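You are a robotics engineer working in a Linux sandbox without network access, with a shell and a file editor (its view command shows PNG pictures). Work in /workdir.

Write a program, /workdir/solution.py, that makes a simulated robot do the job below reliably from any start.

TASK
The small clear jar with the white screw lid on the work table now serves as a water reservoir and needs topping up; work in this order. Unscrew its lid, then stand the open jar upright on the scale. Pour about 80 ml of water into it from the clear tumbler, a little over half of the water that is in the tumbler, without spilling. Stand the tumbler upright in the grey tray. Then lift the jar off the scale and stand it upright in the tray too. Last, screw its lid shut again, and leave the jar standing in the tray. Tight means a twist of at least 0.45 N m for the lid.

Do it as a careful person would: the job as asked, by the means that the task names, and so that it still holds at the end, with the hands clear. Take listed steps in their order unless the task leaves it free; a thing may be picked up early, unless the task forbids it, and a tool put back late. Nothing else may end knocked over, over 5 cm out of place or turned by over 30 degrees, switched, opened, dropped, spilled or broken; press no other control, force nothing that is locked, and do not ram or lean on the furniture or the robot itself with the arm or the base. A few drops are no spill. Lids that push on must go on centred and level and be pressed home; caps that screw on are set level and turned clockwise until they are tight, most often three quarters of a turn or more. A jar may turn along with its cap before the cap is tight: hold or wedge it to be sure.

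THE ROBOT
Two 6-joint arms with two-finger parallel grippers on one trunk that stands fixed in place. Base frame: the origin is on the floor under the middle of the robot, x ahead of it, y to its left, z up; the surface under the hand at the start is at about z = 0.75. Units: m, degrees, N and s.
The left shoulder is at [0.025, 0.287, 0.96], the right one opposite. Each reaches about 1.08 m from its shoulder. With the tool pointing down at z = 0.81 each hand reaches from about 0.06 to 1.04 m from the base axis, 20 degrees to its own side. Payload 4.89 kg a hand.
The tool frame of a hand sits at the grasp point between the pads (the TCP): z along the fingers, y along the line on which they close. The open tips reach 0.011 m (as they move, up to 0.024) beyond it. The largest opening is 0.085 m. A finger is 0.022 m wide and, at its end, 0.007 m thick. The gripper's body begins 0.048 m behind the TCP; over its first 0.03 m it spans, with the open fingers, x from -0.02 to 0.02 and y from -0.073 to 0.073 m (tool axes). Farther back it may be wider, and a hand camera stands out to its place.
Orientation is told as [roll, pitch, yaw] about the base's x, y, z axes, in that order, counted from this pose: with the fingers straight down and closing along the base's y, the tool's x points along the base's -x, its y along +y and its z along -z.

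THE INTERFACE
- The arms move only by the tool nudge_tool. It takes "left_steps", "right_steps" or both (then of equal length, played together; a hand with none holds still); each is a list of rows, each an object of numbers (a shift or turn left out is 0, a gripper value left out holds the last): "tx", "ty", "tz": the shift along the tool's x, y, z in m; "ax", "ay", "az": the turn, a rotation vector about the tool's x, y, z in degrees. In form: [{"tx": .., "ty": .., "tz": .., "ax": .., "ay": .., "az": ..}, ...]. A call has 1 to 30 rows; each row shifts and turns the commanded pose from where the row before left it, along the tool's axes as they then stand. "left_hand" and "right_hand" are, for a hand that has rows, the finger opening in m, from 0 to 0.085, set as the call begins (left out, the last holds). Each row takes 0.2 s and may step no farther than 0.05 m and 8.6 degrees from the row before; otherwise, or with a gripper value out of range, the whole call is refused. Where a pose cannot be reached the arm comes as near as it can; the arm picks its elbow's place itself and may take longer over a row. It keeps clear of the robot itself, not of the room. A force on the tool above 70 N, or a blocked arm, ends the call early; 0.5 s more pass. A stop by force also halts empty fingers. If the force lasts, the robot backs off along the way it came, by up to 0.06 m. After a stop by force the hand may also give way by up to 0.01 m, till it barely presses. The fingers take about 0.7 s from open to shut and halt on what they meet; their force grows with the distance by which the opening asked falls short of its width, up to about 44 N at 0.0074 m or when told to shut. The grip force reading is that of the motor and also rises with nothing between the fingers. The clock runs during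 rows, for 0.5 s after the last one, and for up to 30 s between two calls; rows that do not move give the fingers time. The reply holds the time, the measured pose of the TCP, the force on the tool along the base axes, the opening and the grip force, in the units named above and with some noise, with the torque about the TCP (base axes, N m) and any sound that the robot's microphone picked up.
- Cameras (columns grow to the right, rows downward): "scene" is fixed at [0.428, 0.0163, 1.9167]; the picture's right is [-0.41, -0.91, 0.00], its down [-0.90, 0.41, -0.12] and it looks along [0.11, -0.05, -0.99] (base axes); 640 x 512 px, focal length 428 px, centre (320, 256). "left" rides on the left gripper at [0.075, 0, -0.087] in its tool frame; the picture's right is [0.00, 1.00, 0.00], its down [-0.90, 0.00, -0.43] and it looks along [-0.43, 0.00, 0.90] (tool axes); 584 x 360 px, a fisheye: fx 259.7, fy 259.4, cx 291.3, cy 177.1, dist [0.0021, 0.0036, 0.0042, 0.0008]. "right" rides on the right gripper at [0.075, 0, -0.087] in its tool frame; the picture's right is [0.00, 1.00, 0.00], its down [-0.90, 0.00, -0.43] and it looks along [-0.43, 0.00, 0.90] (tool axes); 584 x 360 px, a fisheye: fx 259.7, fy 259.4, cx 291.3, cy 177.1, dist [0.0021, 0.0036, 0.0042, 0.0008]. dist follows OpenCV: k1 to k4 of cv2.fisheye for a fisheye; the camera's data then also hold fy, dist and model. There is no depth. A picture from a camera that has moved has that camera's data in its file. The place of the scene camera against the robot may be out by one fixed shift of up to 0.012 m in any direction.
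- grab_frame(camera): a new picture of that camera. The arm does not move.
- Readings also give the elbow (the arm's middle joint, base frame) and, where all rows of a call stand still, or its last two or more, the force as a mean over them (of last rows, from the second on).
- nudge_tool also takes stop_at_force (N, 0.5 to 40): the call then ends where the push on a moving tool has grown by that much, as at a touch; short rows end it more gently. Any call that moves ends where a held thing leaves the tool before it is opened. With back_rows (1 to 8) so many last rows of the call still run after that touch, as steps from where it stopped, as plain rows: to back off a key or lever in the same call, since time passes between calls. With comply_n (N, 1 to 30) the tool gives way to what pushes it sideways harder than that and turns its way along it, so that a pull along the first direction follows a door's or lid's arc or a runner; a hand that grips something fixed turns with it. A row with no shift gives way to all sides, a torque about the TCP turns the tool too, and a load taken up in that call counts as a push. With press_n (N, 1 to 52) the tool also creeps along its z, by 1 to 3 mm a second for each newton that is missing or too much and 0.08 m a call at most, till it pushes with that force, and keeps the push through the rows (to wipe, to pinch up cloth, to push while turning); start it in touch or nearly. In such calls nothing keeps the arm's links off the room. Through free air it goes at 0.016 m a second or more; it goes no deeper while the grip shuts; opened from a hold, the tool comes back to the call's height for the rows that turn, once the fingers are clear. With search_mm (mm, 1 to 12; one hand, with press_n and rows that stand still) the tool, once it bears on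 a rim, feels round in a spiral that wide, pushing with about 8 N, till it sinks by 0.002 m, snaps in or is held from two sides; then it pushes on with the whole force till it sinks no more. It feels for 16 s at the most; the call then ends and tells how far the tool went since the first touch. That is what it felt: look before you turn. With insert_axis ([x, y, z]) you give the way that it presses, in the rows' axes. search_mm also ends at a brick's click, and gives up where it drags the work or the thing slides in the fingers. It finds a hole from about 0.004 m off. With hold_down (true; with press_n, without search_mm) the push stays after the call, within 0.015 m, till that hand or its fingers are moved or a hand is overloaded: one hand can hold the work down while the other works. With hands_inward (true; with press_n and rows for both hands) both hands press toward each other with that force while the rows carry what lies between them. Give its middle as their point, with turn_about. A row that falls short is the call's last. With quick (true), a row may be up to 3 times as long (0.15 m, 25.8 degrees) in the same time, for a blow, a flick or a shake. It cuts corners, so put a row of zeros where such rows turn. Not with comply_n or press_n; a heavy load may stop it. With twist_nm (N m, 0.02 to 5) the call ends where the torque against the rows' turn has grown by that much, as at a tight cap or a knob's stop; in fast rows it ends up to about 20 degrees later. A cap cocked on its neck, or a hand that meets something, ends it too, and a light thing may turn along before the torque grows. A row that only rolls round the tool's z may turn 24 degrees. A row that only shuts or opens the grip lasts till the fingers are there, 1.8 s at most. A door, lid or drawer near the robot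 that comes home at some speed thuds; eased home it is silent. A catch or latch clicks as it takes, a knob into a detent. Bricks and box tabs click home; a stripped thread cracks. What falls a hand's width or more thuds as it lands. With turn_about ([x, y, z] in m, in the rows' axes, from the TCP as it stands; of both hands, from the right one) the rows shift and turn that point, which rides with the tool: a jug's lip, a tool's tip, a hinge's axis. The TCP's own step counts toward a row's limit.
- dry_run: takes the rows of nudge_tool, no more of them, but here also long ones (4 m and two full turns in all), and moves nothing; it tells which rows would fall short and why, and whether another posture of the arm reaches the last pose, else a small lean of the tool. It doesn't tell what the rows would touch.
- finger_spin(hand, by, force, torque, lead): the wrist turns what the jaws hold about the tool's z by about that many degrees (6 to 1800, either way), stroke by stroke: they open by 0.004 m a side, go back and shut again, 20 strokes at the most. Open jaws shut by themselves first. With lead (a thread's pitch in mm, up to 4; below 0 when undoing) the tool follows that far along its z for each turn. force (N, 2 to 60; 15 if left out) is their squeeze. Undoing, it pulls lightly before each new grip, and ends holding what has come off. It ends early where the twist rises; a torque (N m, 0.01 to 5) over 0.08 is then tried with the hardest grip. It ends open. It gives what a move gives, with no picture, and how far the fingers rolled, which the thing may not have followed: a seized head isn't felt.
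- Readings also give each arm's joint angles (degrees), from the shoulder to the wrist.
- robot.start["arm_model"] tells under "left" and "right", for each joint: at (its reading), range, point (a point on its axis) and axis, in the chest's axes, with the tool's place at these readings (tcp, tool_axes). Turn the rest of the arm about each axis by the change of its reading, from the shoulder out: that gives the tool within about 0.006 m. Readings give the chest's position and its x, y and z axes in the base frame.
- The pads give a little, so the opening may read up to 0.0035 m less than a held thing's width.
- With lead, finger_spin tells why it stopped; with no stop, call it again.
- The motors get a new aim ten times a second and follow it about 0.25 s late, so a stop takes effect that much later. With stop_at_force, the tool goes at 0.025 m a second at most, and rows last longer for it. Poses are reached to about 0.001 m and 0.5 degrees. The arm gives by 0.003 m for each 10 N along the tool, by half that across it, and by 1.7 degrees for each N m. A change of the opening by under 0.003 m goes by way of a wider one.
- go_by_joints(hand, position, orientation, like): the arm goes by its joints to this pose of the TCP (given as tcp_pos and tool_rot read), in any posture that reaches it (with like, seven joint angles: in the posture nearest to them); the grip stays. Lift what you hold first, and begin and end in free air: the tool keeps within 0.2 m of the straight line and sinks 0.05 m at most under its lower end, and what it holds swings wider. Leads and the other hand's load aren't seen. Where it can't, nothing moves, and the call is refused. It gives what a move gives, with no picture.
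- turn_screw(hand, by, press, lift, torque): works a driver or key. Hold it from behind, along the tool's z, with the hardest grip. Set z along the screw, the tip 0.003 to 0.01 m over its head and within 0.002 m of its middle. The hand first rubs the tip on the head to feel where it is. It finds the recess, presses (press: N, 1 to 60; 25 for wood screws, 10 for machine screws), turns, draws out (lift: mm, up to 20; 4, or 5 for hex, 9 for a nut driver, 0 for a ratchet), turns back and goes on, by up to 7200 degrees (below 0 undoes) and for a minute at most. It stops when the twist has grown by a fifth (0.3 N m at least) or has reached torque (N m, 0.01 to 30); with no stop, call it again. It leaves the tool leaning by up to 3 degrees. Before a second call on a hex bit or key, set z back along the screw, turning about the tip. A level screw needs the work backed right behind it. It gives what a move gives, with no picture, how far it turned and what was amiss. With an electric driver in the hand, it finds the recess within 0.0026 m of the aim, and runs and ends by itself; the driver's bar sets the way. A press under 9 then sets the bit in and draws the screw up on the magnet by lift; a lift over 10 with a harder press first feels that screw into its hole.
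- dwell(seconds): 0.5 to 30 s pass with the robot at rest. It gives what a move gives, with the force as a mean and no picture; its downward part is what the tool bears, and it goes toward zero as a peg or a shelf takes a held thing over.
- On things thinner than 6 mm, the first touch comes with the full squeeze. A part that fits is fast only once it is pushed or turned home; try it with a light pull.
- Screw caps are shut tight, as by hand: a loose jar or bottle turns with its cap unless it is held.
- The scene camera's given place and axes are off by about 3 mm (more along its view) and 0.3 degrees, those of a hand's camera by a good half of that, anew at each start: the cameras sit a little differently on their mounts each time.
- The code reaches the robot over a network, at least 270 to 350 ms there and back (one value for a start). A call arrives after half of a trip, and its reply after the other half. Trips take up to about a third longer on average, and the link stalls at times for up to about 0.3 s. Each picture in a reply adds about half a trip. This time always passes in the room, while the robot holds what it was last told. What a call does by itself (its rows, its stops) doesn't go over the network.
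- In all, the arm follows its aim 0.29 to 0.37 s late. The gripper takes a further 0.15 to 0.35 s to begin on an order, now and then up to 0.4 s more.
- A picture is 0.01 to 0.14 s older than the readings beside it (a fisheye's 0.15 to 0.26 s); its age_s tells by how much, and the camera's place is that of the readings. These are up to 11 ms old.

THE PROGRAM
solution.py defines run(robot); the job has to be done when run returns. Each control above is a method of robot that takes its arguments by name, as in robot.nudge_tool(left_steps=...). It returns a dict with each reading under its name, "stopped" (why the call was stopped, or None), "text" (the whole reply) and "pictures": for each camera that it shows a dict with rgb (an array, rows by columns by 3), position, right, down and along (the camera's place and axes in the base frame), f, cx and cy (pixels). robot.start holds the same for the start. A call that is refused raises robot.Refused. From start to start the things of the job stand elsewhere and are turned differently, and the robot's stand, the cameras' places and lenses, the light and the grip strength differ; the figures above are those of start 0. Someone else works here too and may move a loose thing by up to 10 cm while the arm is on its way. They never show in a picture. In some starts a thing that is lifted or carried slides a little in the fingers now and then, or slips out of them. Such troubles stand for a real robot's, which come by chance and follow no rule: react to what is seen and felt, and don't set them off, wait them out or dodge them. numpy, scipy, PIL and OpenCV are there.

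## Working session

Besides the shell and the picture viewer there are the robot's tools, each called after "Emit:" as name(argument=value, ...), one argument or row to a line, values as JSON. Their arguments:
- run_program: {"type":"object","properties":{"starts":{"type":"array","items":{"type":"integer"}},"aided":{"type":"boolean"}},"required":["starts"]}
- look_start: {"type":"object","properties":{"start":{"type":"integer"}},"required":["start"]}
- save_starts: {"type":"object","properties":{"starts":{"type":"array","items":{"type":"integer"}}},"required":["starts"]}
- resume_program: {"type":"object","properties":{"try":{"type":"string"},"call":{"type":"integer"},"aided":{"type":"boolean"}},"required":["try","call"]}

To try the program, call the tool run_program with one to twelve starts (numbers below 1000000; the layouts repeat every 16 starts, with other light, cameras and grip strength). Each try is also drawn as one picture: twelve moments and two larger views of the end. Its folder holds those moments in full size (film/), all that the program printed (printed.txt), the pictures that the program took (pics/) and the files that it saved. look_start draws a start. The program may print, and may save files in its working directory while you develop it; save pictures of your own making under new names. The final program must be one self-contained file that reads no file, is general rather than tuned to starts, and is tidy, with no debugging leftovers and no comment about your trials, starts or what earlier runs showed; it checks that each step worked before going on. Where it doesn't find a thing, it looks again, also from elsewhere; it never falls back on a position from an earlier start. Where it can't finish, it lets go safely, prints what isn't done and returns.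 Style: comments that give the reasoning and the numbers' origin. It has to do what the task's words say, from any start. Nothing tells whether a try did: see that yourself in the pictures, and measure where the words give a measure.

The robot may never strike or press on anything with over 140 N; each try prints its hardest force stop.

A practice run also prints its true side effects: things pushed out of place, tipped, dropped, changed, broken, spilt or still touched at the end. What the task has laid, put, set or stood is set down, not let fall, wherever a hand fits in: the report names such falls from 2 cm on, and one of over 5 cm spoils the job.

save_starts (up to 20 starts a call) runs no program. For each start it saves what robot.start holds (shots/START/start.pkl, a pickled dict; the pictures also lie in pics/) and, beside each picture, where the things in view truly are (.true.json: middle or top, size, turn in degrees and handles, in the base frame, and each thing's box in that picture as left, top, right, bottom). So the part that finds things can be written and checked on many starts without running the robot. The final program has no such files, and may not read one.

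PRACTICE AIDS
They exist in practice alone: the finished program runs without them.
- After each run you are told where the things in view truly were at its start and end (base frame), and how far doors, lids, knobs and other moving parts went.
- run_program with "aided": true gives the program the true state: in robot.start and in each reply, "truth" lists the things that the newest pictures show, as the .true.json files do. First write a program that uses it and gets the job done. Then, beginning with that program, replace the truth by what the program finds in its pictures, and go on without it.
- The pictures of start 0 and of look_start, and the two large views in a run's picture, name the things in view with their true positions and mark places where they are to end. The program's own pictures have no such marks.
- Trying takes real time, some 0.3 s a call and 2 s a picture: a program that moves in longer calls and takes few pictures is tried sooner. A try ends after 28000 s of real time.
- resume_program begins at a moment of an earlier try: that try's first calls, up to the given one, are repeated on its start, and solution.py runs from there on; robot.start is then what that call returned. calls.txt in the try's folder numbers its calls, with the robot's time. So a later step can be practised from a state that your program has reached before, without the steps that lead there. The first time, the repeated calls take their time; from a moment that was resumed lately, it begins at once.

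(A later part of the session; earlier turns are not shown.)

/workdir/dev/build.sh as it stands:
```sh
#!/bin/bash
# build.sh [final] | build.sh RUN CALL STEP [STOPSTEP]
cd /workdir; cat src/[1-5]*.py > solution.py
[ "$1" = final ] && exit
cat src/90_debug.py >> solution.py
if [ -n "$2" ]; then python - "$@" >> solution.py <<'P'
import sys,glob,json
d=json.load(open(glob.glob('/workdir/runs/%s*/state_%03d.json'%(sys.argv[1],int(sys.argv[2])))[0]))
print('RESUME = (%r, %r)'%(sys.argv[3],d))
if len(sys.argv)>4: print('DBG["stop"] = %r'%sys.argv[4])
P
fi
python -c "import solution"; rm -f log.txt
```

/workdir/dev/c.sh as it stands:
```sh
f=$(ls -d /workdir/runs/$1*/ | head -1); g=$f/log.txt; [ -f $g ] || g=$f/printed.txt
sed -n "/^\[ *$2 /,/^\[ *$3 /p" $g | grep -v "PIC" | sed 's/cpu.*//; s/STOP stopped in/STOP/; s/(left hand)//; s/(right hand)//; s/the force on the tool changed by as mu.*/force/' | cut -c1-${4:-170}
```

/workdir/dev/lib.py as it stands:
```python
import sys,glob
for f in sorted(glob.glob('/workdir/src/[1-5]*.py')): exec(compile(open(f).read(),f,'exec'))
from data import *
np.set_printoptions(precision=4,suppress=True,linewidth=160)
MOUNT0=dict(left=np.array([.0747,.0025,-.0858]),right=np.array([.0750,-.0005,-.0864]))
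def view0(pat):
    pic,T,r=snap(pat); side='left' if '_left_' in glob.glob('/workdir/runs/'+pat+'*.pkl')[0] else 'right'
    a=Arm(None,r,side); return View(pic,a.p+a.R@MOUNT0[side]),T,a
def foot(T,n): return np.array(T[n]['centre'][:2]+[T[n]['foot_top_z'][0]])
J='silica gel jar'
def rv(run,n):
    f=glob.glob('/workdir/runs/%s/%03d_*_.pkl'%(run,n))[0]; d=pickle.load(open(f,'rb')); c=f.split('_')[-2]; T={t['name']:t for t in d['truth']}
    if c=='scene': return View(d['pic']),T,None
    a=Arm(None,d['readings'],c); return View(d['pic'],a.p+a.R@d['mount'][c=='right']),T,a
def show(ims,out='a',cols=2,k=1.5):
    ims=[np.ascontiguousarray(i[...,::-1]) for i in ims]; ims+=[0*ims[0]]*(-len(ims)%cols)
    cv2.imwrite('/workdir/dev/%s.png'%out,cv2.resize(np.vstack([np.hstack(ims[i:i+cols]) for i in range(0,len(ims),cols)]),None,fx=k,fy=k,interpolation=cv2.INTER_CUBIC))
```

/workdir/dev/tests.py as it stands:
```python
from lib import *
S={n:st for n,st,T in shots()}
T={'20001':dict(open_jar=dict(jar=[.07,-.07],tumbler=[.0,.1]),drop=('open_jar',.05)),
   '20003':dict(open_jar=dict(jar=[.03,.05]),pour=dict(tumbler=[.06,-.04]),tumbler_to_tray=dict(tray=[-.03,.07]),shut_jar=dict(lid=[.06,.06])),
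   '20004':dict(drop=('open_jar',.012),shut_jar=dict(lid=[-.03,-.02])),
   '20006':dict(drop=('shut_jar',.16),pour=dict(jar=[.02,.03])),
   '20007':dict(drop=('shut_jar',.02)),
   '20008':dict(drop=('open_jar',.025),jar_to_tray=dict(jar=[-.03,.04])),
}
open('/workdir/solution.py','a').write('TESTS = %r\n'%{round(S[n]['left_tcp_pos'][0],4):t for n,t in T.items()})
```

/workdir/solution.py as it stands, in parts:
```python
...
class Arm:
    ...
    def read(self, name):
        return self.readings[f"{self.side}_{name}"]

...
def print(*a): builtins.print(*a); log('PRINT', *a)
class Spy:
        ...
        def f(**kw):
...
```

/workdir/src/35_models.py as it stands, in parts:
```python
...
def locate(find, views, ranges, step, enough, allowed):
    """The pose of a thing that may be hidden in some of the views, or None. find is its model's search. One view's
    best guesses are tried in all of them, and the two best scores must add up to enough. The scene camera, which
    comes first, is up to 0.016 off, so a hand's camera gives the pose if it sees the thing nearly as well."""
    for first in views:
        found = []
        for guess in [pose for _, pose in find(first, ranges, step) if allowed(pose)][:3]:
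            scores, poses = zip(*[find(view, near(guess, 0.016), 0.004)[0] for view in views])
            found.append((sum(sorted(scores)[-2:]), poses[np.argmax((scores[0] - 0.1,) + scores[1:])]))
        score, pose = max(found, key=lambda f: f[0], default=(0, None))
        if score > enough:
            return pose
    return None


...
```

```bash
cd /workdir; bash dev/c.sh 034_start20005 122 250 150 | grep -v "^\[.*\]   R"
```

```text
[122 358.1]   L 11  p [0.581, -0.0459, 0.9333] w 0.0753 F [0.0, -0.6, 0.1] Tz -0.01  
[123 360.5]   L 1 {'left_hand': 0.0} p [0.5802, -0.0465, 0.9336] w 0.0607 F [-2.0, -0.5, 1.2] Tz -0.14  
[127 374.7] turn_lid_over  
[128 374.7] check_scene ([[0.9375, 0.1808, 0.1125], [0.7103, 0.0588, 0.225]], [(0.39, [0.9114, 0.1359]), (0.39, [0.9115, 0.1361]), (0.33, [0.9139, 0.2
[129 381.6]   L 18  p [0.48, 0.2001, 0.8105] w 0.0607 F [0.5, 0.3, 0.1] Tz 0.0  
[130 384.8]   L 11 {'stop_at_force': 5} p [0.48, 0.2013, 0.7745] w 0.0607 F [-0.3, 0.3, 0.0] Tz 0.0  
[131 386.5]   L 22 {'stop_at_force': 3.0} p [0.4797, 0.2007, 0.7735] w 0.0607 F [0.4, 0.6, 0.6] Tz 0.0 STOP row 4 : force
[132 388.2]   L 1 {'left_hand': 0.085} p [0.4797, 0.2007, 0.7735] w 0.0852 F [0.3, -0.1, -1.1] Tz 0.0  
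[133 390.8]   L 8  p [0.4792, 0.2007, 0.8535] w 0.0852 F [0.8, -0.4, 0.6] Tz -0.03  
[134 390.8] sight ('lid', True, [0.4802, 0.2004, 0.75], [(0.58, [0.4802, 0.2004]), (0.58, [0.4803, 0.2005])]) 
[135 395.5]   L 12  p [0.5215, 0.4689, 1.119] w 0.0852 F [1.0, -0.6, 0.0] Tz 0.02  
[135 395.5] choose_grip ('jar', 1, -132) 
[137 401.0] sight ('jar', True, [0.9074, 0.1438, 0.754], [(0.51, [0.9074, 0.1438]), (0.51, [0.9074, 0.1439])]) 
[139 404.1] sight ('jar', True, [0.9077, 0.1437, 0.754], [(0.46, [0.9077, 0.1437]), (0.46, [0.9076, 0.1437])]) 
[141 407.9] sight ('jar', True, [0.9076, 0.1443, 0.754], [(0.41, [0.9076, 0.1443]), (0.41, [0.9076, 0.1443])]) 
[142 411.5] PRE done
[143 411.5] lid_on_jar (None, 'jar', [0.9078, 0.1441, 0.754]) 
[149 421.5] hunt ('lid', [0.4811, 0.2], '') 
[149 421.5] choose_grip ('lid', 0, -10) 
[150 428.4]   L 12  p [0.4777, 0.2009, 0.8733] w 0.0852 F [0.3, -0.5, -0.6] Tz 0.01  
[151 428.4] sight ('lid', True, [0.4799, 0.2001, 0.75], [(0.56, [0.4799, 0.2001]), (0.56, [0.4799, 0.2002])]) 
[152 431.3]   L 4  p [0.4796, 0.1997, 0.8008] w 0.0852 F [0.5, -0.5, 0.3] Tz 0.01  
[153 431.3] sight ('lid', True, [0.4805, 0.2006, 0.75], [(0.61, [0.4806, 0.2006]), (0.61, [0.4805, 0.2006])]) 
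[154 435.2]   L 8 {'stop_at_force': 5} p [0.483, 0.2009, 0.7721] w 0.0852 F [0.6, -0.7, 0.6] Tz -0.02  
[155 435.2] sight ('lid', True, [0.4808, 0.2005, 0.75], [(0.54, [0.4808, 0.2005]), (0.54, [0.4807, 0.2005])]) 
[156 437.5]   L 2  p [0.4807, 0.2005, 0.7712] w 0.0852 F [0.2, -0.8, 0.2] Tz -0.01  
[157 440.0]   L 1 {'left_hand': 0.0} p [0.4807, 0.2005, 0.7712] w 0.0607 F [-0.3, 0.5, -0.1] Tz -0.03  
[158 440.0] check_scene ([[0.9375, 0.1808, 0.1125], [0.7103, 0.0588, 0.225]], [(0.36, [0.9115, 0.1361]), (0.36, [0.9114, 0.136]), (0.32, [0.9139, 0.23
[159 444.4]   L 6  p [0.4793, 0.2008, 0.8095] w 0.0607 F [-0.2, 0.8, 0.3] Tz 0.01  
[160 447.7]   L 11 {'stop_at_force': 5} p [0.4799, 0.2, 0.7756] w 0.0607 F [0.1, 0.2, 0.0] Tz 0.01  
[161 450.1]   L 22 {'stop_at_force': 3.0} p [0.4802, 0.1998, 0.7712] w 0.0607 F [0.2, -0.3, 0.7] Tz 0.0 STOP row 8 : force
[162 451.9]   L 1 {'left_hand': 0.085} p [0.4802, 0.1998, 0.7713] w 0.0851 F [0.7, -0.3, 1.4] Tz 0.01  
[163 454.4]   L 8  p [0.4798, 0.1994, 0.8508] w 0.0851 F [-0.3, -1.2, -0.4] Tz -0.03  
[164 454.4] sight ('lid', True, [0.4799, 0.1997, 0.75], [(0.57, [0.4799, 0.1997]), (0.57, [0.4799, 0.1997])]) 
[164 454.4] choose_grip ('lid', 0, -10) 
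[165 457.6]   L 3  p [0.4804, 0.2005, 0.8714] w 0.0851 F [-0.2, 0.1, 0.1] Tz 0.01  
[166 457.6] sight ('lid', True, [0.4797, 0.1997, 0.75], [(0.54, [0.4797, 0.1997]), (0.54, [0.4796, 0.1997])]) 
[167 460.7]   L 4  p [0.4798, 0.1989, 0.803] w 0.0851 F [0.1, 0.2, 0.4] Tz -0.01  
[168 460.7] sight ('lid', True, [0.4802, 0.1997, 0.75], [(0.6, [0.4802, 0.1997]), (0.6, [0.4801, 0.1997])]) 
[169 464.5]   L 9 {'stop_at_force': 5} p [0.4799, 0.2006, 0.7699] w 0.0851 F [-0.3, -0.3, 0.1] Tz 0.03  
[170 464.5] sight ('lid', True, [0.4803, 0.1998, 0.75], [(0.54, [0.4803, 0.1998]), (0.54, [0.4803, 0.1998])]) 
[171 467.0]   L 2  p [0.4789, 0.1994, 0.7716] w 0.0851 F [0.1, -0.9, 0.4] Tz 0.0  
[172 469.3]   L 1 {'left_hand': 0.0} p [0.479, 0.1993, 0.7717] w 0.0602 F [-0.1, 0.1, 0.0] Tz -0.01  
[173 474.2]   L 19  p [0.5799, -0.0478, 0.9313] w 0.0602 F [-0.5, -0.3, -0.4] Tz 0.0  
[177 484.5]   L 1 {'left_hand': 0.075} p [0.5801, -0.0476, 0.9312] w 0.0755 F [0.5, 0.5, -0.5] Tz -0.02  
[178 486.5]   L 5  p [0.5814, -0.0483, 1.0299] w 0.0755 F [-0.1, -0.1, -0.7] Tz 0.01  
[180 496.1]   L 11  p [0.5766, -0.0471, 0.9318] w 0.0755 F [-0.7, 1.3, -0.2] Tz -0.02  
[181 498.4]   L 1 {'left_hand': 0.0} p [0.5785, -0.0453, 0.9334] w 0.0608 F [4.5, 6.0, 3.3] Tz 0.22  
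[185 512.6] turn_lid_over  
[186 512.6] check_scene ([[0.9375, 0.1808, 0.1125], [0.7103, 0.0588, 0.225]], [(0.38, [0.9114, 0.1357]), (0.38, [0.9117, 0.1357]), (0.33, [0.9139, 0.2
[187 519.5]   L 18  p [0.4813, 0.2006, 0.8087] w 0.0608 F [0.3, 0.1, -0.6] Tz 0.01  
[188 520.9]   L 2  p [0.4779, 0.2003, 0.8094] w 0.0608 F [-0.7, -0.1, 0.2] Tz -0.01  
[189 524.3]   L 11 {'stop_at_force': 5} p [0.4778, 0.2, 0.7788] w 0.0608 F [0.7, 0.1, -0.2] Tz -0.03 STOP row 11 : force
[190 524.3] search_held (0.34, 'foot', [0.4795, 0.1998, 0.7493], 'shift', [0.0003, -0.0, -0.0078], 'lean', [-0.6, 0.0]) 
[191 527.3]   L 1 {'left_hand': 0.085} p [0.4778, 0.2, 0.7788] w 0.0852 F [0.1, -0.1, 0.0] Tz 0.02  
[192 529.8]   L 8  p [0.4771, 0.2012, 0.8596] w 0.0852 F [0.3, 0.0, 0.1] Tz 0.01  
[193 529.8] sight ('lid', True, [0.4801, 0.2002, 0.75], [(0.42, [0.4802, 0.2003]), (0.42, [0.4801, 0.2002])]) 
[193 529.8] choose_grip ('jar', 1, -129) 
[195 536.4] sight ('jar', True, [0.9077, 0.1445, 0.754], [(0.53, [0.9077, 0.1445]), (0.53, [0.9077, 0.1445])]) 
[197 539.9] sight ('jar', True, [0.9076, 0.1439, 0.754], [(0.5, [0.9076, 0.1439]), (0.5, [0.9075, 0.1439])]) 
[199 543.8] sight ('jar', True, [0.9084, 0.1441, 0.754], [(0.39, [0.9084, 0.1441]), (0.39, [0.9084, 0.144])]) 
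[201 548.7] planned_strokes (0, -115, 60) 
[201 548.7] choose_grip ('lid', 0, -10) 
[202 551.2]   L 3  p [0.4805, 0.1997, 0.8714] w 0.0852 F [-0.6, 1.5, 0.3] Tz 0.02  
[203 551.2] sight ('lid', True, [0.4792, 0.2002, 0.75], [(0.42, [0.4792, 0.2002]), (0.42, [0.4792, 0.2001])]) 
[204 554.0]   L 4  p [0.4791, 0.1983, 0.8023] w 0.0852 F [0.5, 0.2, 0.0] Tz -0.04  
[205 554.0] sight ('lid', True, [0.4788, 0.2001, 0.75], [(0.42, [0.4788, 0.2001]), (0.42, [0.4788, 0.2001])]) 
[206 558.2]   L 9 {'stop_at_force': 5} p [0.4777, 0.202, 0.7712] w 0.0852 F [-0.4, 0.9, -1.1] Tz 0.0  
[207 558.2] sight ('lid', True, [0.479, 0.2005, 0.75], [(0.29, [0.479, 0.2005]), (0.29, [0.479, 0.2005])]) 
[208 560.8]   L 2  p [0.4802, 0.2012, 0.7711] w 0.0852 F [-0.3, 0.3, -1.1] Tz -0.01  
[209 563.1]   L 1 {'left_hand': 0.0} p [0.4805, 0.2011, 0.7713] w 0.0607 F [-0.6, 0.8, 3.5] Tz -0.01  
[210 569.1]   L 24  p [0.9079, 0.1452, 0.9152] w 0.0607 F [0.0, 0.1, 0.0] Tz -0.04  
[211 569.1] search_held (0.42, 'foot', [0.9078, 0.1449, 0.8868], 'shift', [0.0005, 0.0009, -0.0071], 'lean', [-0.5, -0.7]) 
[212 569.1] search_held (0.37, 'foot', [0.9072, 0.1432, 0.7538], 'shift', [-0.0008, -0.001, -0.0002], 'lean', [0.4, 0.4]) 
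[213 573.5]   L 4  p [0.9079, 0.1436, 0.904] w 0.0607 F [0.0, 1.1, 0.9] Tz -0.01  
[214 574.9]   L 2  p [0.9081, 0.1436, 0.9051] w 0.0607 F [0.1, 0.4, 0.0] Tz -0.01  
[215 576.5]   L 2  p [0.9094, 0.1439, 0.9037] w 0.0607 F [0.2, -0.2, 0.0] Tz 0.0  
[216 577.8]   L 2  p [0.908, 0.1448, 0.9045] w 0.0607 F [-1.1, 0.1, 0.4] Tz -0.01  
[217 579.2]   L 2  p [0.908, 0.1447, 0.9043] w 0.0607 F [0.5, -0.2, -0.1] Tz 0.08  
[218 582.9]   L 19 {'stop_at_force': 4} p [0.9082, 0.1452, 0.8908] w 0.0607 F [0.9, -1.1, -0.1] Tz -0.02 STOP row 14 : force
[218 582.9] PRINT The lid has slipped or shifted; taking it again.
[219 584.0]   L 22 {'stop_at_force': 3.0} p [0.9081, 0.1452, 0.8909] w 0.0607 F [1.1, 0.1, -0.8] Tz 0.03 STOP row 1 : force
[220 585.6]   L 1 {'left_hand': 0.085} p [0.908, 0.1452, 0.8909] w 0.0852 F [0.2, -0.8, 0.0] Tz 0.08  
[221 588.2]   L 8  p [0.9058, 0.1454, 0.9697] w 0.0852 F [0.4, -0.4, -0.6] Tz 0.02  
[222 588.2] lid_on_jar ([0.9074, 0.1433, 0.8637], 'jar', [0.908, 0.1448, 0.7538]) 
[222 588.2] planned_strokes (0, -115, 60) 
[223 591.8]   L 4  p [0.9093, 0.1434, 0.9157] w 0.0852 F [0.2, -0.3, 0.6] Tz 0.05  
[224 593.8]   L 5  p [0.9079, 0.1432, 0.8864] w 0.0852 F [-0.1, 0.5, -0.8] Tz -0.01  
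[225 595.2]   L 2  p [0.9078, 0.1433, 0.8844] w 0.0852 F [0.2, -0.1, -0.4] Tz 0.02  
[226 597.7]   L 1 {'left_hand': 0.0} p [0.9075, 0.1435, 0.8848] w 0.06 F [-0.7, -0.4, 0.0] Tz 0.01  
[227 602.0]   L 17 {'twist_nm': 0.25} p [0.9069, 0.1442, 0.8839] w 0.06 F [0.2, 3.4, 3.0] Tz 0.08  
[228 606.4]   L 17 {'twist_nm': 0.25} p [0.9082, 0.1455, 0.8829] w 0.06 F [1.5, 1.9, 3.3] Tz 0.06  
[229 608.0]   L 1 {'left_hand': 0.073} p [0.9076, 0.1451, 0.8821] w 0.0731 F [0.8, 0.1, -0.2] Tz 0.04  
[230 613.6]   L 23  p [0.9079, 0.146, 0.8823] w 0.0731 F [-0.3, 0.3, -0.2] Tz 0.01  
[231 614.9]   L 2  p [0.9072, 0.1446, 0.8823] w 0.0731 F [-0.3, -0.1, 0.4] Tz -0.01  
[232 616.2]   L 2  p [0.9071, 0.1446, 0.8833] w 0.0731 F [0.3, 0.3, -0.4] Tz 0.03  
[233 618.6]   L 1 {'left_hand': 0.0} p [0.9073, 0.1443, 0.8842] w 0.0604 F [1.0, 0.4, 3.2] Tz -0.02  
[234 622.5]   L 17 {'twist_nm': 0.25} p [0.9068, 0.145, 0.8832] w 0.0604 F [-0.3, 0.1, 1.2] Tz -0.36 STOP row 16 : the torque grew by the amount asked
[235 624.5]   L 5  p [0.9069, 0.1446, 0.8832] w 0.0604 F [2.2, 1.6, 0.2] Tz 0.55  
[236 626.2]   L 4  p [0.9071, 0.1447, 0.8831] w 0.0604 F [1.3, 0.2, 0.6] Tz 0.69  
[236 626.2] tighten True 
[237 627.8]   L 1 {'left_hand': 0.076} p [0.9063, 0.1448, 0.8832] w 0.0764 F [0.8, -0.1, -0.1] Tz 0.01  
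[238 629.8]   L 5  p [0.9061, 0.1442, 0.9132] w 0.0764 F [1.1, 0.0, -0.2] Tz 0.01  
[239 634.4]   L 18  p [0.5193, 0.4697, 1.1195] w 0.0764 F [-0.3, -0.5, 0.0] Tz 0.03  
[240 634.4] lid_on_jar ([0.907, 0.1437, 0.8609], 'jar', [0.9076, 0.1447, 0.754]) 
[240 634.4] ===== leave_jar
[243 639.3] sight ('jar', True, [0.9079, 0.1444, 0.754], [(0.39, [0.908, 0.1446]), (0.39, [0.9079, 0.1444])]) 
[245 645.7] check_scene ([[0.9375, 0.1808, 0.1125], [0.7103, 0.0588, 0.225]], [(0.41, [0.9094, 0.135]), (0.41, [0.9093, 0.135]), (0.32, [0.9136, 0.230
[245 645.7] PRINT Done.
[245 645.7] end
```

View /workdir/runs/034_start20005/film.png

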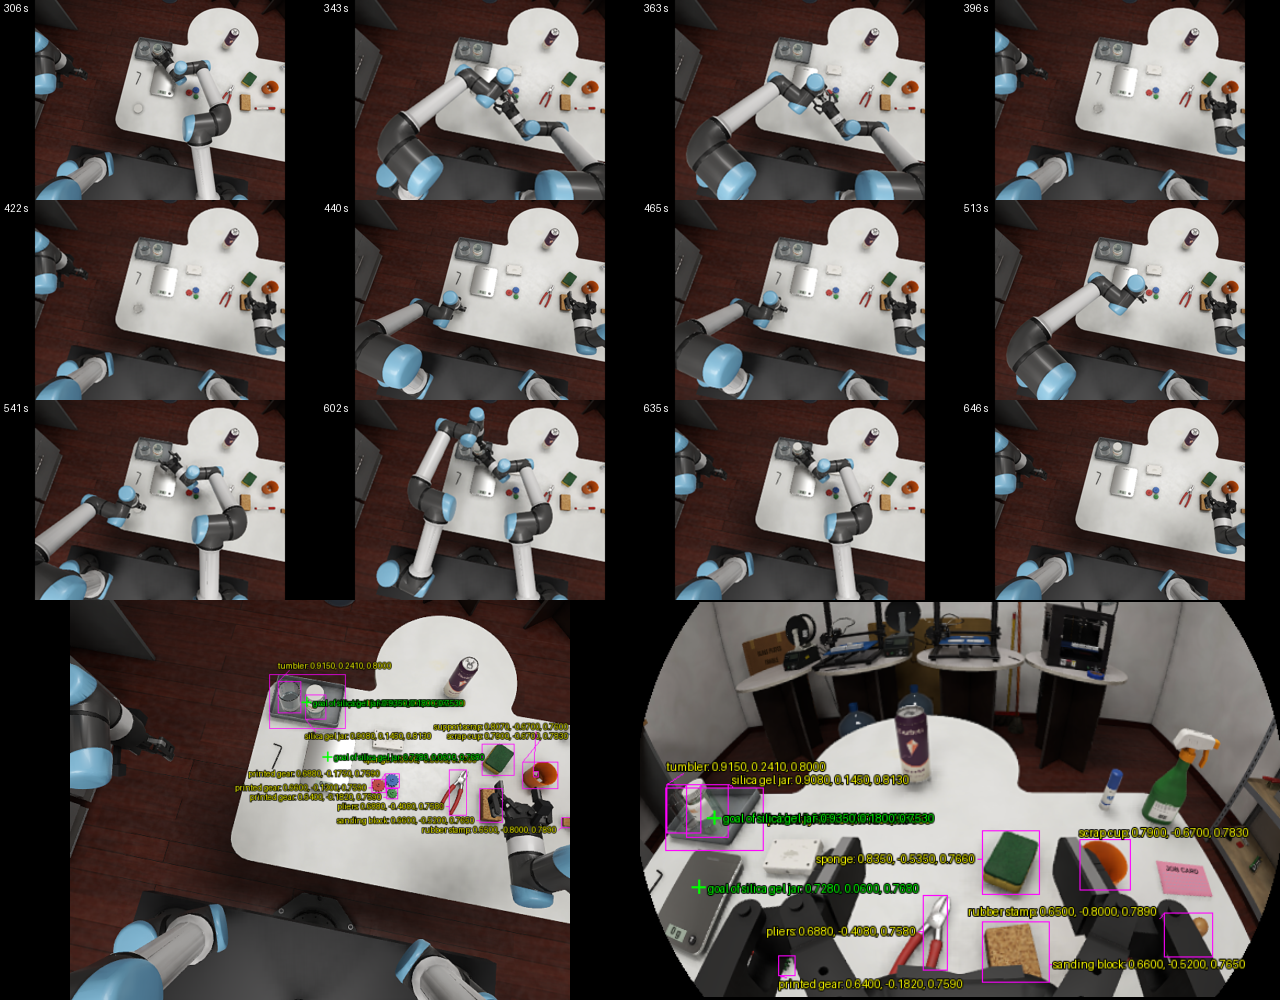

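```bash
cd /workdir; bash dev/build.sh; (cd dev; python tests.py); tail -1 solution.py | cut -c1-300
```

```text
TESTS = {0.5442: {'open_jar': {'jar': [0.07, -0.07], 'tumbler': [0.0, 0.1]}, 'drop': ('open_jar', 0.05)}, 0.5404: {'open_jar': {'jar': [0.03, 0.05]}, 'pour': {'tumbler': [0.06, -0.04]}, 'tumbler_to_tray': {'tray': [-0.03, 0.07]}, 'shut_jar': {'lid': [0.06, 0.06]}}, 0.5371: {'drop': ('open_jar', 0.01
```

Emit:
run_program(
  starts=[20001,20004,20006,20007,20008],
  aided=true,
)

```text
start 20001: the program ran to its end; ended at 587 s after 224 calls; force stops 0; side effects: none; picture: runs/035_start20001/film.png
truly, at the start (base frame, m): silica gel jar middle [0.401, -0.178, 0.809], turned -79.0 degrees; kitchen scale pan top [0.728, 0.11, 0.768], turned -90.0 degrees; tumbler middle [0.458, 0.12, 0.796], turned -22.0 degrees; print tray top [0.935, 0.23, 0.753], turned -90.0 degrees; lid middle [0.401, -0.178, 0.864], turned -79.0 degrees; printed gear middle [0.64, -0.132, 0.759], turned -56.0 degrees; printed gear middle [0.688, -0.125, 0.759], turned -73.0 degrees; hex key middle [0.7, 0.31, 0.752], turned -10.0 degrees; printed gear middle [0.66, -0.08, 0.759], turned -90.0 degrees; pliers middle [0.688, -0.358, 0.758], turned -20.0 degrees; kitchen scale tare button middle [0.624, 0.055, 0.769], slid to -0.0 (shut 0.0, open 0.002); kitchen scale middle [0.71, 0.11, 0.759], turned -90.0 degrees; sanding block middle [0.66, -0.47, 0.765], turned 5.0 degrees
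truly, at the end (base frame, m): silica gel jar middle [0.907, 0.196, 0.813], turned -7.0 degrees; kitchen scale pan top [0.728, 0.11, 0.768], turned -90.0 degrees; tumbler middle [0.918, 0.301, 0.8], turned -22.0 degrees; print tray top [0.935, 0.23, 0.753], turned -90.0 degrees; sanding block middle [0.66, -0.47, 0.765], turned 5.0 degrees; pliers middle [0.688, -0.358, 0.758], turned -20.0 degrees; marker pen middle [0.645, -0.61, 0.759], turned -78.0 degrees; sponge middle [0.835, -0.485, 0.766]; scrap cup middle [0.79, -0.62, 0.783], turned -90.0 degrees; printed gear middle [0.64, -0.132, 0.759], turned -56.0 degrees; printed gear middle [0.688, -0.125, 0.759], turned -73.0 degrees; hex key middle [0.7, 0.31, 0.752], turned -10.0 degrees
truly, parts that move: kitchen scale tare button slides from 0 (shut) to 2 (open) mm: -0 at the start, -0 to -0 on the way, -0 at the end
The lid has slipped or shifted; taking it again.
Poured 79 ml of 80.
Done.

start 20004: the program ran to its end; ended at 539 s after 208 calls; force stops 0; side effects: none; picture: runs/035_start20004/film.png
truly, at the start (base frame, m): silica gel jar middle [0.54, -0.245, 0.809], turned -50.0 degrees; kitchen scale pan top [0.728, 0.01, 0.768], turned -90.0 degrees; tumbler middle [0.453, -0.025, 0.796], turned 68.0 degrees; print tray top [0.957, 0.087, 0.753], turned -84.0 degrees; lid middle [0.54, -0.245, 0.864], turned -50.0 degrees; hex key middle [0.7, 0.21, 0.752], turned -10.0 degrees; kitchen scale tare button middle [0.624, -0.045, 0.769], slid to -0.0 (shut 0.0, open 0.002); kitchen scale middle [0.71, 0.01, 0.759], turned -90.0 degrees; printed gear middle [0.64, -0.232, 0.759], turned -56.0 degrees
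truly, at the end (base frame, m): silica gel jar middle [0.94, 0.046, 0.813], turned 24.0 degrees; kitchen scale pan top [0.728, 0.01, 0.768], turned -90.0 degrees; tumbler middle [0.935, 0.154, 0.8], turned 80.0 degrees; print tray top [0.957, 0.087, 0.753], turned -84.0 degrees; pliers middle [0.688, -0.458, 0.758], turned -20.0 degrees; sanding block middle [0.66, -0.57, 0.765], turned 5.0 degrees; printed gear middle [0.64, -0.232, 0.759], turned -56.0 degrees; printed gear middle [0.688, -0.225, 0.759], turned -73.0 degrees; sponge middle [0.835, -0.585, 0.766]; marker pen middle [0.645, -0.71, 0.759], turned -78.0 degrees; printed gear middle [0.66, -0.18, 0.759], turned -90.0 degrees; scrap cup middle [0.79, -0.72, 0.783], turned -90.0 degrees; support scrap middle [0.782, -0.734, 0.76], turned -50.0 degrees; support scrap middle [0.807, -0.72, 0.76], turned -10.0 degrees; printed block middle [0.835, -0.19, 0.761], turned -86.0 degrees
truly, parts that move: kitchen scale tare button slides from 0 (shut) to 2 (open) mm: -0 at the start, -0 to -0 on the way, -0 at the end
The lid has slipped or shifted; taking it again.
Poured 78 ml of 80.
Done.

start 20006: the program ran to its end; ended at 482 s after 182 calls; force stops 0; side effects: none; picture: runs/035_start20006/film.png
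truly, at the start (base frame, m): silica gel jar middle [0.644, -0.302, 0.809], turned 169.0 degrees; kitchen scale pan top [0.728, 0.06, 0.768], turned -90.0 degrees; tumbler middle [0.443, 0.022, 0.796], turned -69.0 degrees; print tray top [0.935, 0.18, 0.753], turned -90.0 degrees; lid middle [0.644, -0.302, 0.864], turned 169.0 degrees; kitchen scale tare button middle [0.624, 0.005, 0.769], slid to -0.0 (shut 0.0, open 0.002); hex key middle [0.7, 0.26, 0.752], turned -10.0 degrees; kitchen scale middle [0.71, 0.06, 0.759], turned -90.0 degrees
truly, at the end (base frame, m): silica gel jar middle [0.906, 0.145, 0.813], turned -123.0 degrees; kitchen scale pan top [0.728, 0.06, 0.768], turned -90.0 degrees; tumbler middle [0.917, 0.253, 0.8], turned -60.0 degrees; print tray top [0.935, 0.18, 0.753], turned -90.0 degrees; sanding block middle [0.66, -0.52, 0.765], turned 5.0 degrees; pliers middle [0.688, -0.408, 0.758], turned -20.0 degrees; marker pen middle [0.645, -0.66, 0.759], turned -78.0 degrees; sponge middle [0.835, -0.535, 0.766]; scrap cup middle [0.79, -0.67, 0.783], turned -90.0 degrees; printed gear middle [0.64, -0.182, 0.759], turned -56.0 degrees; support scrap middle [0.782, -0.684, 0.76], turned -50.0 degrees; printed gear middle [0.688, -0.175, 0.759], turned -73.0 degrees; printed gear middle [0.66, -0.13, 0.759], turned -90.0 degrees; rubber stamp middle [0.65, -0.8, 0.789], turned -90.0 degrees
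truly, parts that move: kitchen scale tare button slides from 0 (shut) to 2 (open) mm: -0 at the start, -0 to -0 on the way, -0 at the end
Poured 80 ml of 80.
The lid has slipped or shifted; taking it again.
Done.

start 20007: the program ran to its end; ended at 420 s after 154 calls; force stops 0; side effects: none; picture: runs/035_start20007/film.png
truly, at the start (base frame, m): silica gel jar middle [0.535, -0.259, 0.809], turned -16.0 degrees; kitchen scale pan top [0.728, 0.11, 0.768], turned -90.0 degrees; tumbler middle [0.361, 0.129, 0.796], turned 139.0 degrees; print tray top [0.935, 0.23, 0.753], turned -90.0 degrees; lid middle [0.535, -0.259, 0.864], turned -16.0 degrees; kitchen scale tare button middle [0.624, 0.055, 0.769], slid to -0.0 (shut 0.0, open 0.002); kitchen scale middle [0.71, 0.11, 0.759], turned -90.0 degrees; hex key middle [0.7, 0.31, 0.752], turned -10.0 degrees; printed gear middle [0.64, -0.132, 0.759], turned -56.0 degrees; printed gear middle [0.688, -0.125, 0.759], turned -73.0 degrees; pliers middle [0.688, -0.358, 0.758], turned -20.0 degrees; printed gear middle [0.66, -0.08, 0.759], turned -90.0 degrees
truly, at the end (base frame, m): silica gel jar middle [0.906, 0.193, 0.813], turned 45.0 degrees; kitchen scale pan top [0.728, 0.11, 0.768], turned -90.0 degrees; tumbler middle [0.916, 0.302, 0.8], turned 125.0 degrees; print tray top [0.935, 0.23, 0.753], turned -90.0 degrees; hex key middle [0.7, 0.31, 0.752], turned -10.0 degrees; lid middle [0.85, 0.19, 0.801], turned 144.0 degrees; pliers middle [0.688, -0.358, 0.758], turned -20.0 degrees; printed gear middle [0.64, -0.132, 0.759], turned -56.0 degrees; printed gear middle [0.688, -0.125, 0.759], turned -73.0 degrees; kitchen scale middle [0.71, 0.11, 0.759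], turned -90.0 degrees; kitchen scale tare button middle [0.624, 0.055, 0.769], slid to -0.0 (shut 0.0, open 0.002); printed gear middle [0.66, -0.08, 0.759], turned -90.0 degrees; sanding block middle [0.66, -0.47, 0.765], turned 5.0 degrees; printed block middle [0.835, -0.09, 0.761], turned -86.0 degrees
truly, parts that move: kitchen scale tare button slides from 0 (shut) to 2 (open) mm: -0 at the start, -0 to -0 on the way, -0 at the end
Poured 78 ml of 80.
The lid has slipped or shifted; taking it again.
Stopped: the lid is not to be seen standing on the table. Not done: screw the lid shut, leave the jar in the tray.

start 20008: the program ran to its end; ended at 172 s after 72 calls; force stops 0; side effects: bead jar/cap on the floor; picture: runs/035_start20008/film.png
truly, at the start (base frame, m): silica gel jar middle [0.488, -0.085, 0.809], turned 107.0 degrees; kitchen scale pan top [0.728, 0.11, 0.768], turned -90.0 degrees; tumbler middle [0.522, 0.282, 0.796], turned -100.0 degrees; print tray top [0.953, 0.183, 0.753], turned 79.0 degrees; lid middle [0.488, -0.085, 0.864], turned 107.0 degrees; hex key middle [0.7, 0.31, 0.752], turned -10.0 degrees; kitchen scale middle [0.71, 0.11, 0.759], turned -90.0 degrees; kitchen scale tare button middle [0.624, 0.055, 0.769], slid to -0.0 (shut 0.0, open 0.002)
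truly, at the end (base frame, m): silica gel jar middle [0.488, -0.085, 0.809], turned 108.0 degrees; kitchen scale pan top [0.728, 0.11, 0.768], turned -90.0 degrees; tumbler middle [0.522, 0.282, 0.796], turned -100.0 degrees; print tray top [0.953, 0.183, 0.753], turned 79.0 degrees; hex key middle [0.7, 0.31, 0.752], turned -10.0 degrees; pliers middle [0.688, -0.357, 0.758], turned -20.0 degrees; printed gear middle [0.64, -0.132, 0.759], turned -56.0 degrees; printed gear middle [0.688, -0.125, 0.759], turned -73.0 degrees; kitchen scale middle [0.71, 0.11, 0.759], turned -90.0 degrees; kitchen scale tare button middle [0.624, 0.055, 0.769], slid to -0.0 (shut 0.0, open 0.002); printed gear middle [0.66, -0.08, 0.759], turned -90.0 degrees; sanding block middle [0.66, -0.47, 0.765], turned 5.0 degrees; printed block middle [0.835, -0.09, 0.761], turned -86.0 degrees
truly, parts that move: kitchen scale tare button slides from 0 (shut) to 2 (open) mm: -0 at the start, -0 to -0 on the way, -0 at the end
The lid has slipped or shifted; taking it again.
Stopped: the jar is not to be seen standing on the table. Not done: stand the jar on the scale, pour the water, stand the tumbler in the tray, stand the jar in the tray, screw the lid shut, leave the jar in the tray.
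```

```bash
cd /workdir; bash dev/c.sh 035_start20008 25 80 200
```

```text
[ 25  75.7]   L 6 {'stop_at_force': 7} p [0.4859, -0.085, 0.8895] w 0.0614 F [6.1, 3.2, -3.0] Tz -0.01  
[ 26  77.7]   L 5  p [0.4845, -0.0845, 0.9132] w 0.0614 F [-0.4, -0.3, -0.2] Tz -0.01  
[ 27  77.7] check_scene ([[0.9566, 0.1884, -10.125], [0.7089, 0.1111, 0.975]], [(0.33, [0.521, 0.2884]), (0.33, [0.5209, 0.2885])]) 
[ 27  77.7] FORCED DROP at 0.026555862141784025 [0.4845, -0.0601, 0.891]
[ 30  84.8]   L 1 {'left_hand': 0.0} p [0.485, -0.0595, 0.9139] w 0.0 F [-0.3, -0.4, 0.2] Tz 0.0  
[ 30  84.8] PRINT The lid has slipped or shifted; taking it again.
[ 31  87.0]   L 1 {'left_hand': 0.085} p [0.4858, -0.0592, 0.914] w 0.0854 F [0.4, 0.1, 0.0] Tz -0.02  
[ 32  89.5]   L 8  p [0.4854, -0.0602, 0.9934] w 0.0854 F [0.3, 0.2, 1.1] Tz 0.0  
[ 33  89.5] lid_on_jar (None, 'jar', [0.4857, -0.0865, 0.75]) 
[ 34  92.0]   R 1 {'right_hand': 0.085} p [0.4806, -0.0897, 0.8282] w 0.0854 F [-0.8, -1.0, -0.2] Tz 0.0  
[ 35  94.3]   R 7  p [0.4214, -0.1278, 0.8434] w 0.0854 F [-0.5, 0.5, -0.2] Tz 0.03  
[ 36  98.3]   R 15  p [0.6213, -0.45, 1.0489] w 0.0854 F [-0.4, -1.0, 0.1] Tz 0.0  
[ 40 108.3]   L 17  p [0.5013, 0.4008, 1.1188] w 0.0854 F [-0.7, -0.5, -0.2] Tz 0.0  
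[ 41 110.9]   R 8  p [0.4999, -0.3998, 1.1192] w 0.0854 F [0.0, 0.5, 0.7] Tz 0.01  
[ 45 118.3]   L 8  p [0.4483, 0.1979, 1.12] w 0.0854 F [-0.8, -0.3, 0.2] Tz -0.01  
[ 46 120.9]   R 8  p [0.4481, -0.2011, 1.1196] w 0.0854 F [-0.2, 0.0, 0.5] Tz -0.01  
[ 49 120.9] hunt ('lid', [0.4965, -0.0613], '') 
[ 49 120.9] ===== jar_to_scale
[ 50 126.8]   L 10  p [0.5208, 0.473, 1.1206] w 0.0854 F [-0.4, 0.4, 0.0] Tz -0.02  
[ 51 130.9]   L 0  p [0.6397, 0.4696, 1.0796] w 0.0854 F [0.1, 0.5, -0.1] Tz 0.01  
[ 51 130.9] choose_grip ('jar', 1, -147) 
[ 52 133.7]   R 8  p [0.4229, -0.1266, 0.928] w 0.0854 F [0.1, -0.4, -1.2] Tz -0.01  
[ 53 133.7] sight ('jar', False, [0.4857, -0.0865, 0.75], [(0.34, [0.4868, -0.0844]), (0.34, [0.4869, -0.0844])]) 
[ 54 136.7]   R 4  p [0.4229, -0.127, 1.001] w 0.0854 F [0.1, 0.4, -0.1] Tz 0.02  
[ 58 144.9]   L 8  p [0.5004, 0.3999, 1.1212] w 0.0854 F [-0.4, 0.2, 1.1] Tz 0.0  
[ 59 148.4]   R 12  p [0.4986, -0.401, 1.1202] w 0.0854 F [0.1, 0.3, 0.5] Tz 0.01  
[ 63 156.7]   L 8  p [0.4503, 0.199, 1.12] w 0.0854 F [-0.2, 1.1, 0.6] Tz -0.03  
[ 64 159.3]   R 8  p [0.4505, -0.2005, 1.1212] w 0.0854 F [-0.3, -0.1, -0.4] Tz -0.02  
[ 68 167.8]   L 8  p [0.6518, 0.251, 1.1177] w 0.0854 F [0.4, -0.1, 0.5] Tz 0.03  
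[ 69 170.4]   R 8  p [0.6509, -0.2502, 1.1209] w 0.0854 F [0.4, -0.1, -0.9] Tz -0.01  
[ 72 170.4] PRINT Stopped: the jar is not to be seen standing on the table. Not done: stand the jar on the scale, pour the water, stand the tumbler in the tray, stand the jar in the tray, screw the li
[ 72 170.4] end
```

View /workdir/runs/035_start20008/film.png

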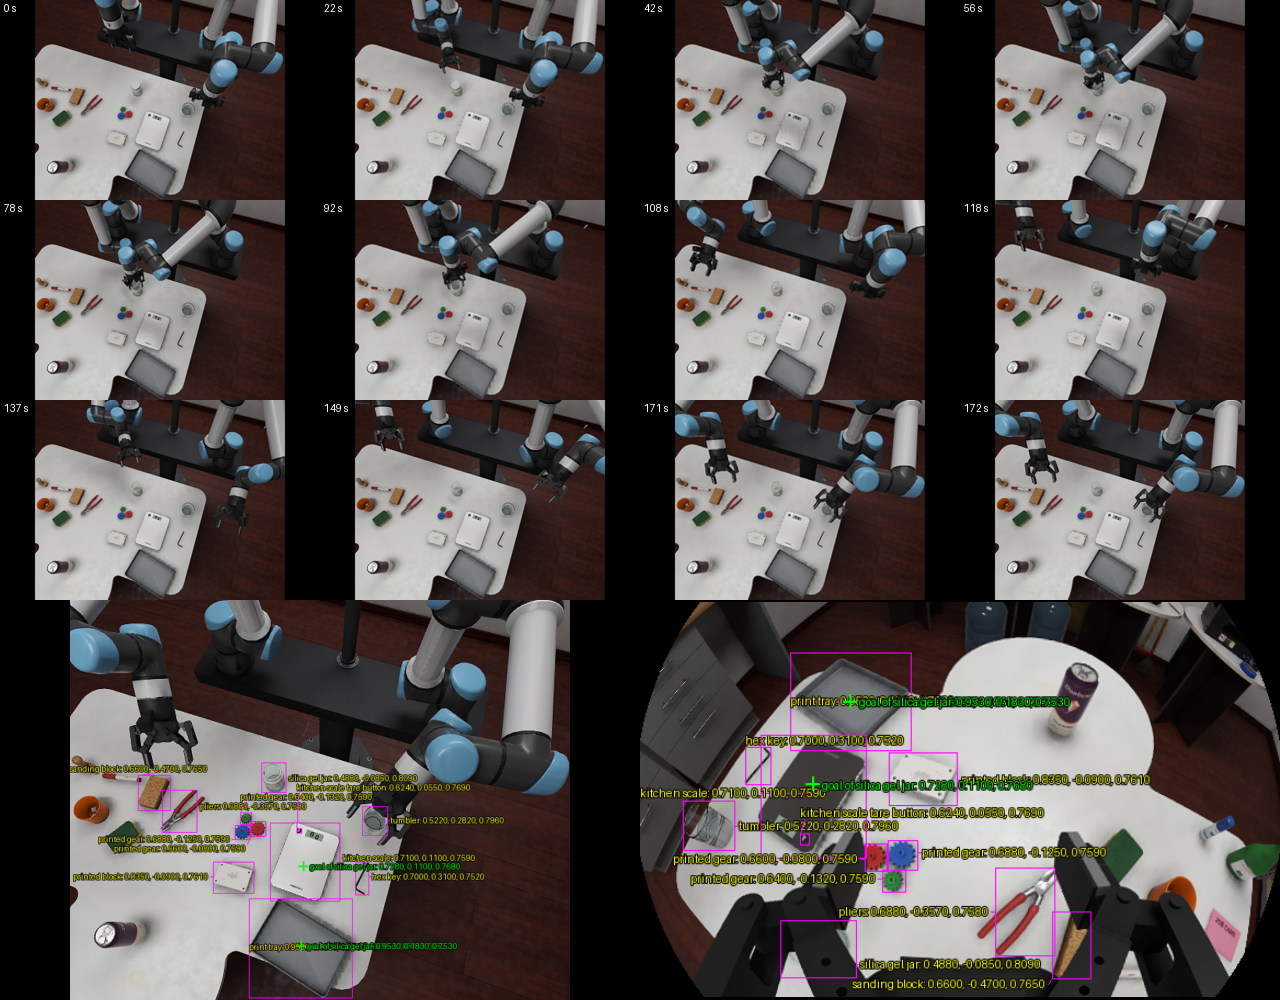

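```bash
cd /workdir; python - <<'E'
def sub(f,a,b):
    s=open(f).read(); assert s.count(a)==1,(f,a,s.count(a)); open(f,'w').write(s.replace(a,b))
sub('src/35_models.py','''        score, pose = max(found, key=lambda f: f[0], default=(0, None))
''','''        score, pose = max((f for f in found if allowed(f[1])), key=lambda f: f[0], default=(0, None))
''')
E
awk 'length>120{print FILENAME":"FNR": "length": "$0}' src/[1-5]*.py; bash dev/build.sh final; python -m pyflakes solution.py 2>&1 | head; python - <<'E'
import re,ast
s=open('/workdir/solution.py').read(); t=ast.parse(s)
names=set()
for n in ast.walk(t):
    if isinstance(n,(ast.FunctionDef,ast.ClassDef)): names.add(n.name)
    if isinstance(n,ast.Name) and isinstance(n.ctx,ast.Store): names.add(n.id)
    if isinstance(n,ast.Attribute) and isinstance(n.ctx,ast.Store): names.add(n.attr)
    if isinstance(n,ast.arg): names.add(n.arg)
print([n for n in names if len(re.findall(r'\b%s\b'%n,s))<2])
E
cat dev/gen.py | head -80
```

```text
src/30_sight.py:186: 121:                                                          line([x - a, s * half[1], z], [x + a, s * half[1], z], count))])
src/40_hands.py:81: 122:         self.jar = Vessel("jar", SHUT_JAR, self.right, 0.0716, {1: (0.078, 0.006), 7: (0.078, 0.006), 50: (0.088, 0.005)})
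src/40_hands.py:122: 123:             pose = locate(find, views or [self.scene()] + [arm.look() for arm in self.arms], ranges, step, enough, allowed)
src/40_hands.py:159: 123:                 there = moved(partial(thing.model.search, floor=self.floor), thing.foot[:2], 0.005, 1.5 * thing.model.sure)
python3.13: No module named pyflakes
[]
from mock import *
import mock
S=list(shots())[:16]
CL=[((.688,-.407),.09,.03),((.66,-.52),.06,.04),((.64,-.182),.02,.02),((.66,-.13),.02,.02),((.688,-.175),.02,.02),((.7,.26),.05,.025),((.71,.06),.109,.084),((.835,-.14),.04,.06)]
def free(p,m): return all(norm(np.maximum(np.abs(np.array(p)-c)-[a,b],0))>m for c,a,b in CL)
def layout(seed):
    r=np.random.default_rng(seed); o=r.choice([-.05,0,.05],2)
    while 1:
        j=r.uniform([.35,-.47],[.68,.08]); t=r.uniform([.34,-.05],[.62,.32])
        if norm(j-t)>.115 and free(j,.048) and free(t,.05) and j[0]+o[0]>.35 and t[0]+o[0]>.345 and (j-t)[1]<0.02: break
    y=np.r_[r.uniform([.93,.07],[.96,.24]),r.uniform(-12,12)]
    T={J:dict(centre=list(j+o)),'tumbler':dict(centre=list(t+o)),'print tray':dict(top=list(y[:2]+o),yaw=y[2]-90),'kitchen scale pan':dict(top=list(o+[.728,.06]))}
    g=grid(np.arange(.38,.63,.02),np.arange(-.26,.35,.02))
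    B=np.array([p for p in g if free(p-o,.062) and norm(p-o-j)>.115 and norm(p-o-t)>.11 and p[0]-o[0]>.375 and p[1]-o[1]<.31])
    return T,B,(o,j+o,t+o,np.r_[y[:2]+o,y[2]])
if __name__=='__main__':
    for seed in (range(int(sys.argv[2]),int(sys.argv[3])) if sys.argv[2]!='l' else map(int,sys.argv[3:])):
        T,B,d=layout(seed); mock.BARE[str(seed)]=B
        print(seed,*[np.round(v,2).tolist() for v in d],end=' :: ')
        one(str(seed),S[seed%16][1],T,seed,['jar','tumbler'] if 'move' in sys.argv[1] else [],2 if 'slip' in sys.argv[1] else 0)
```

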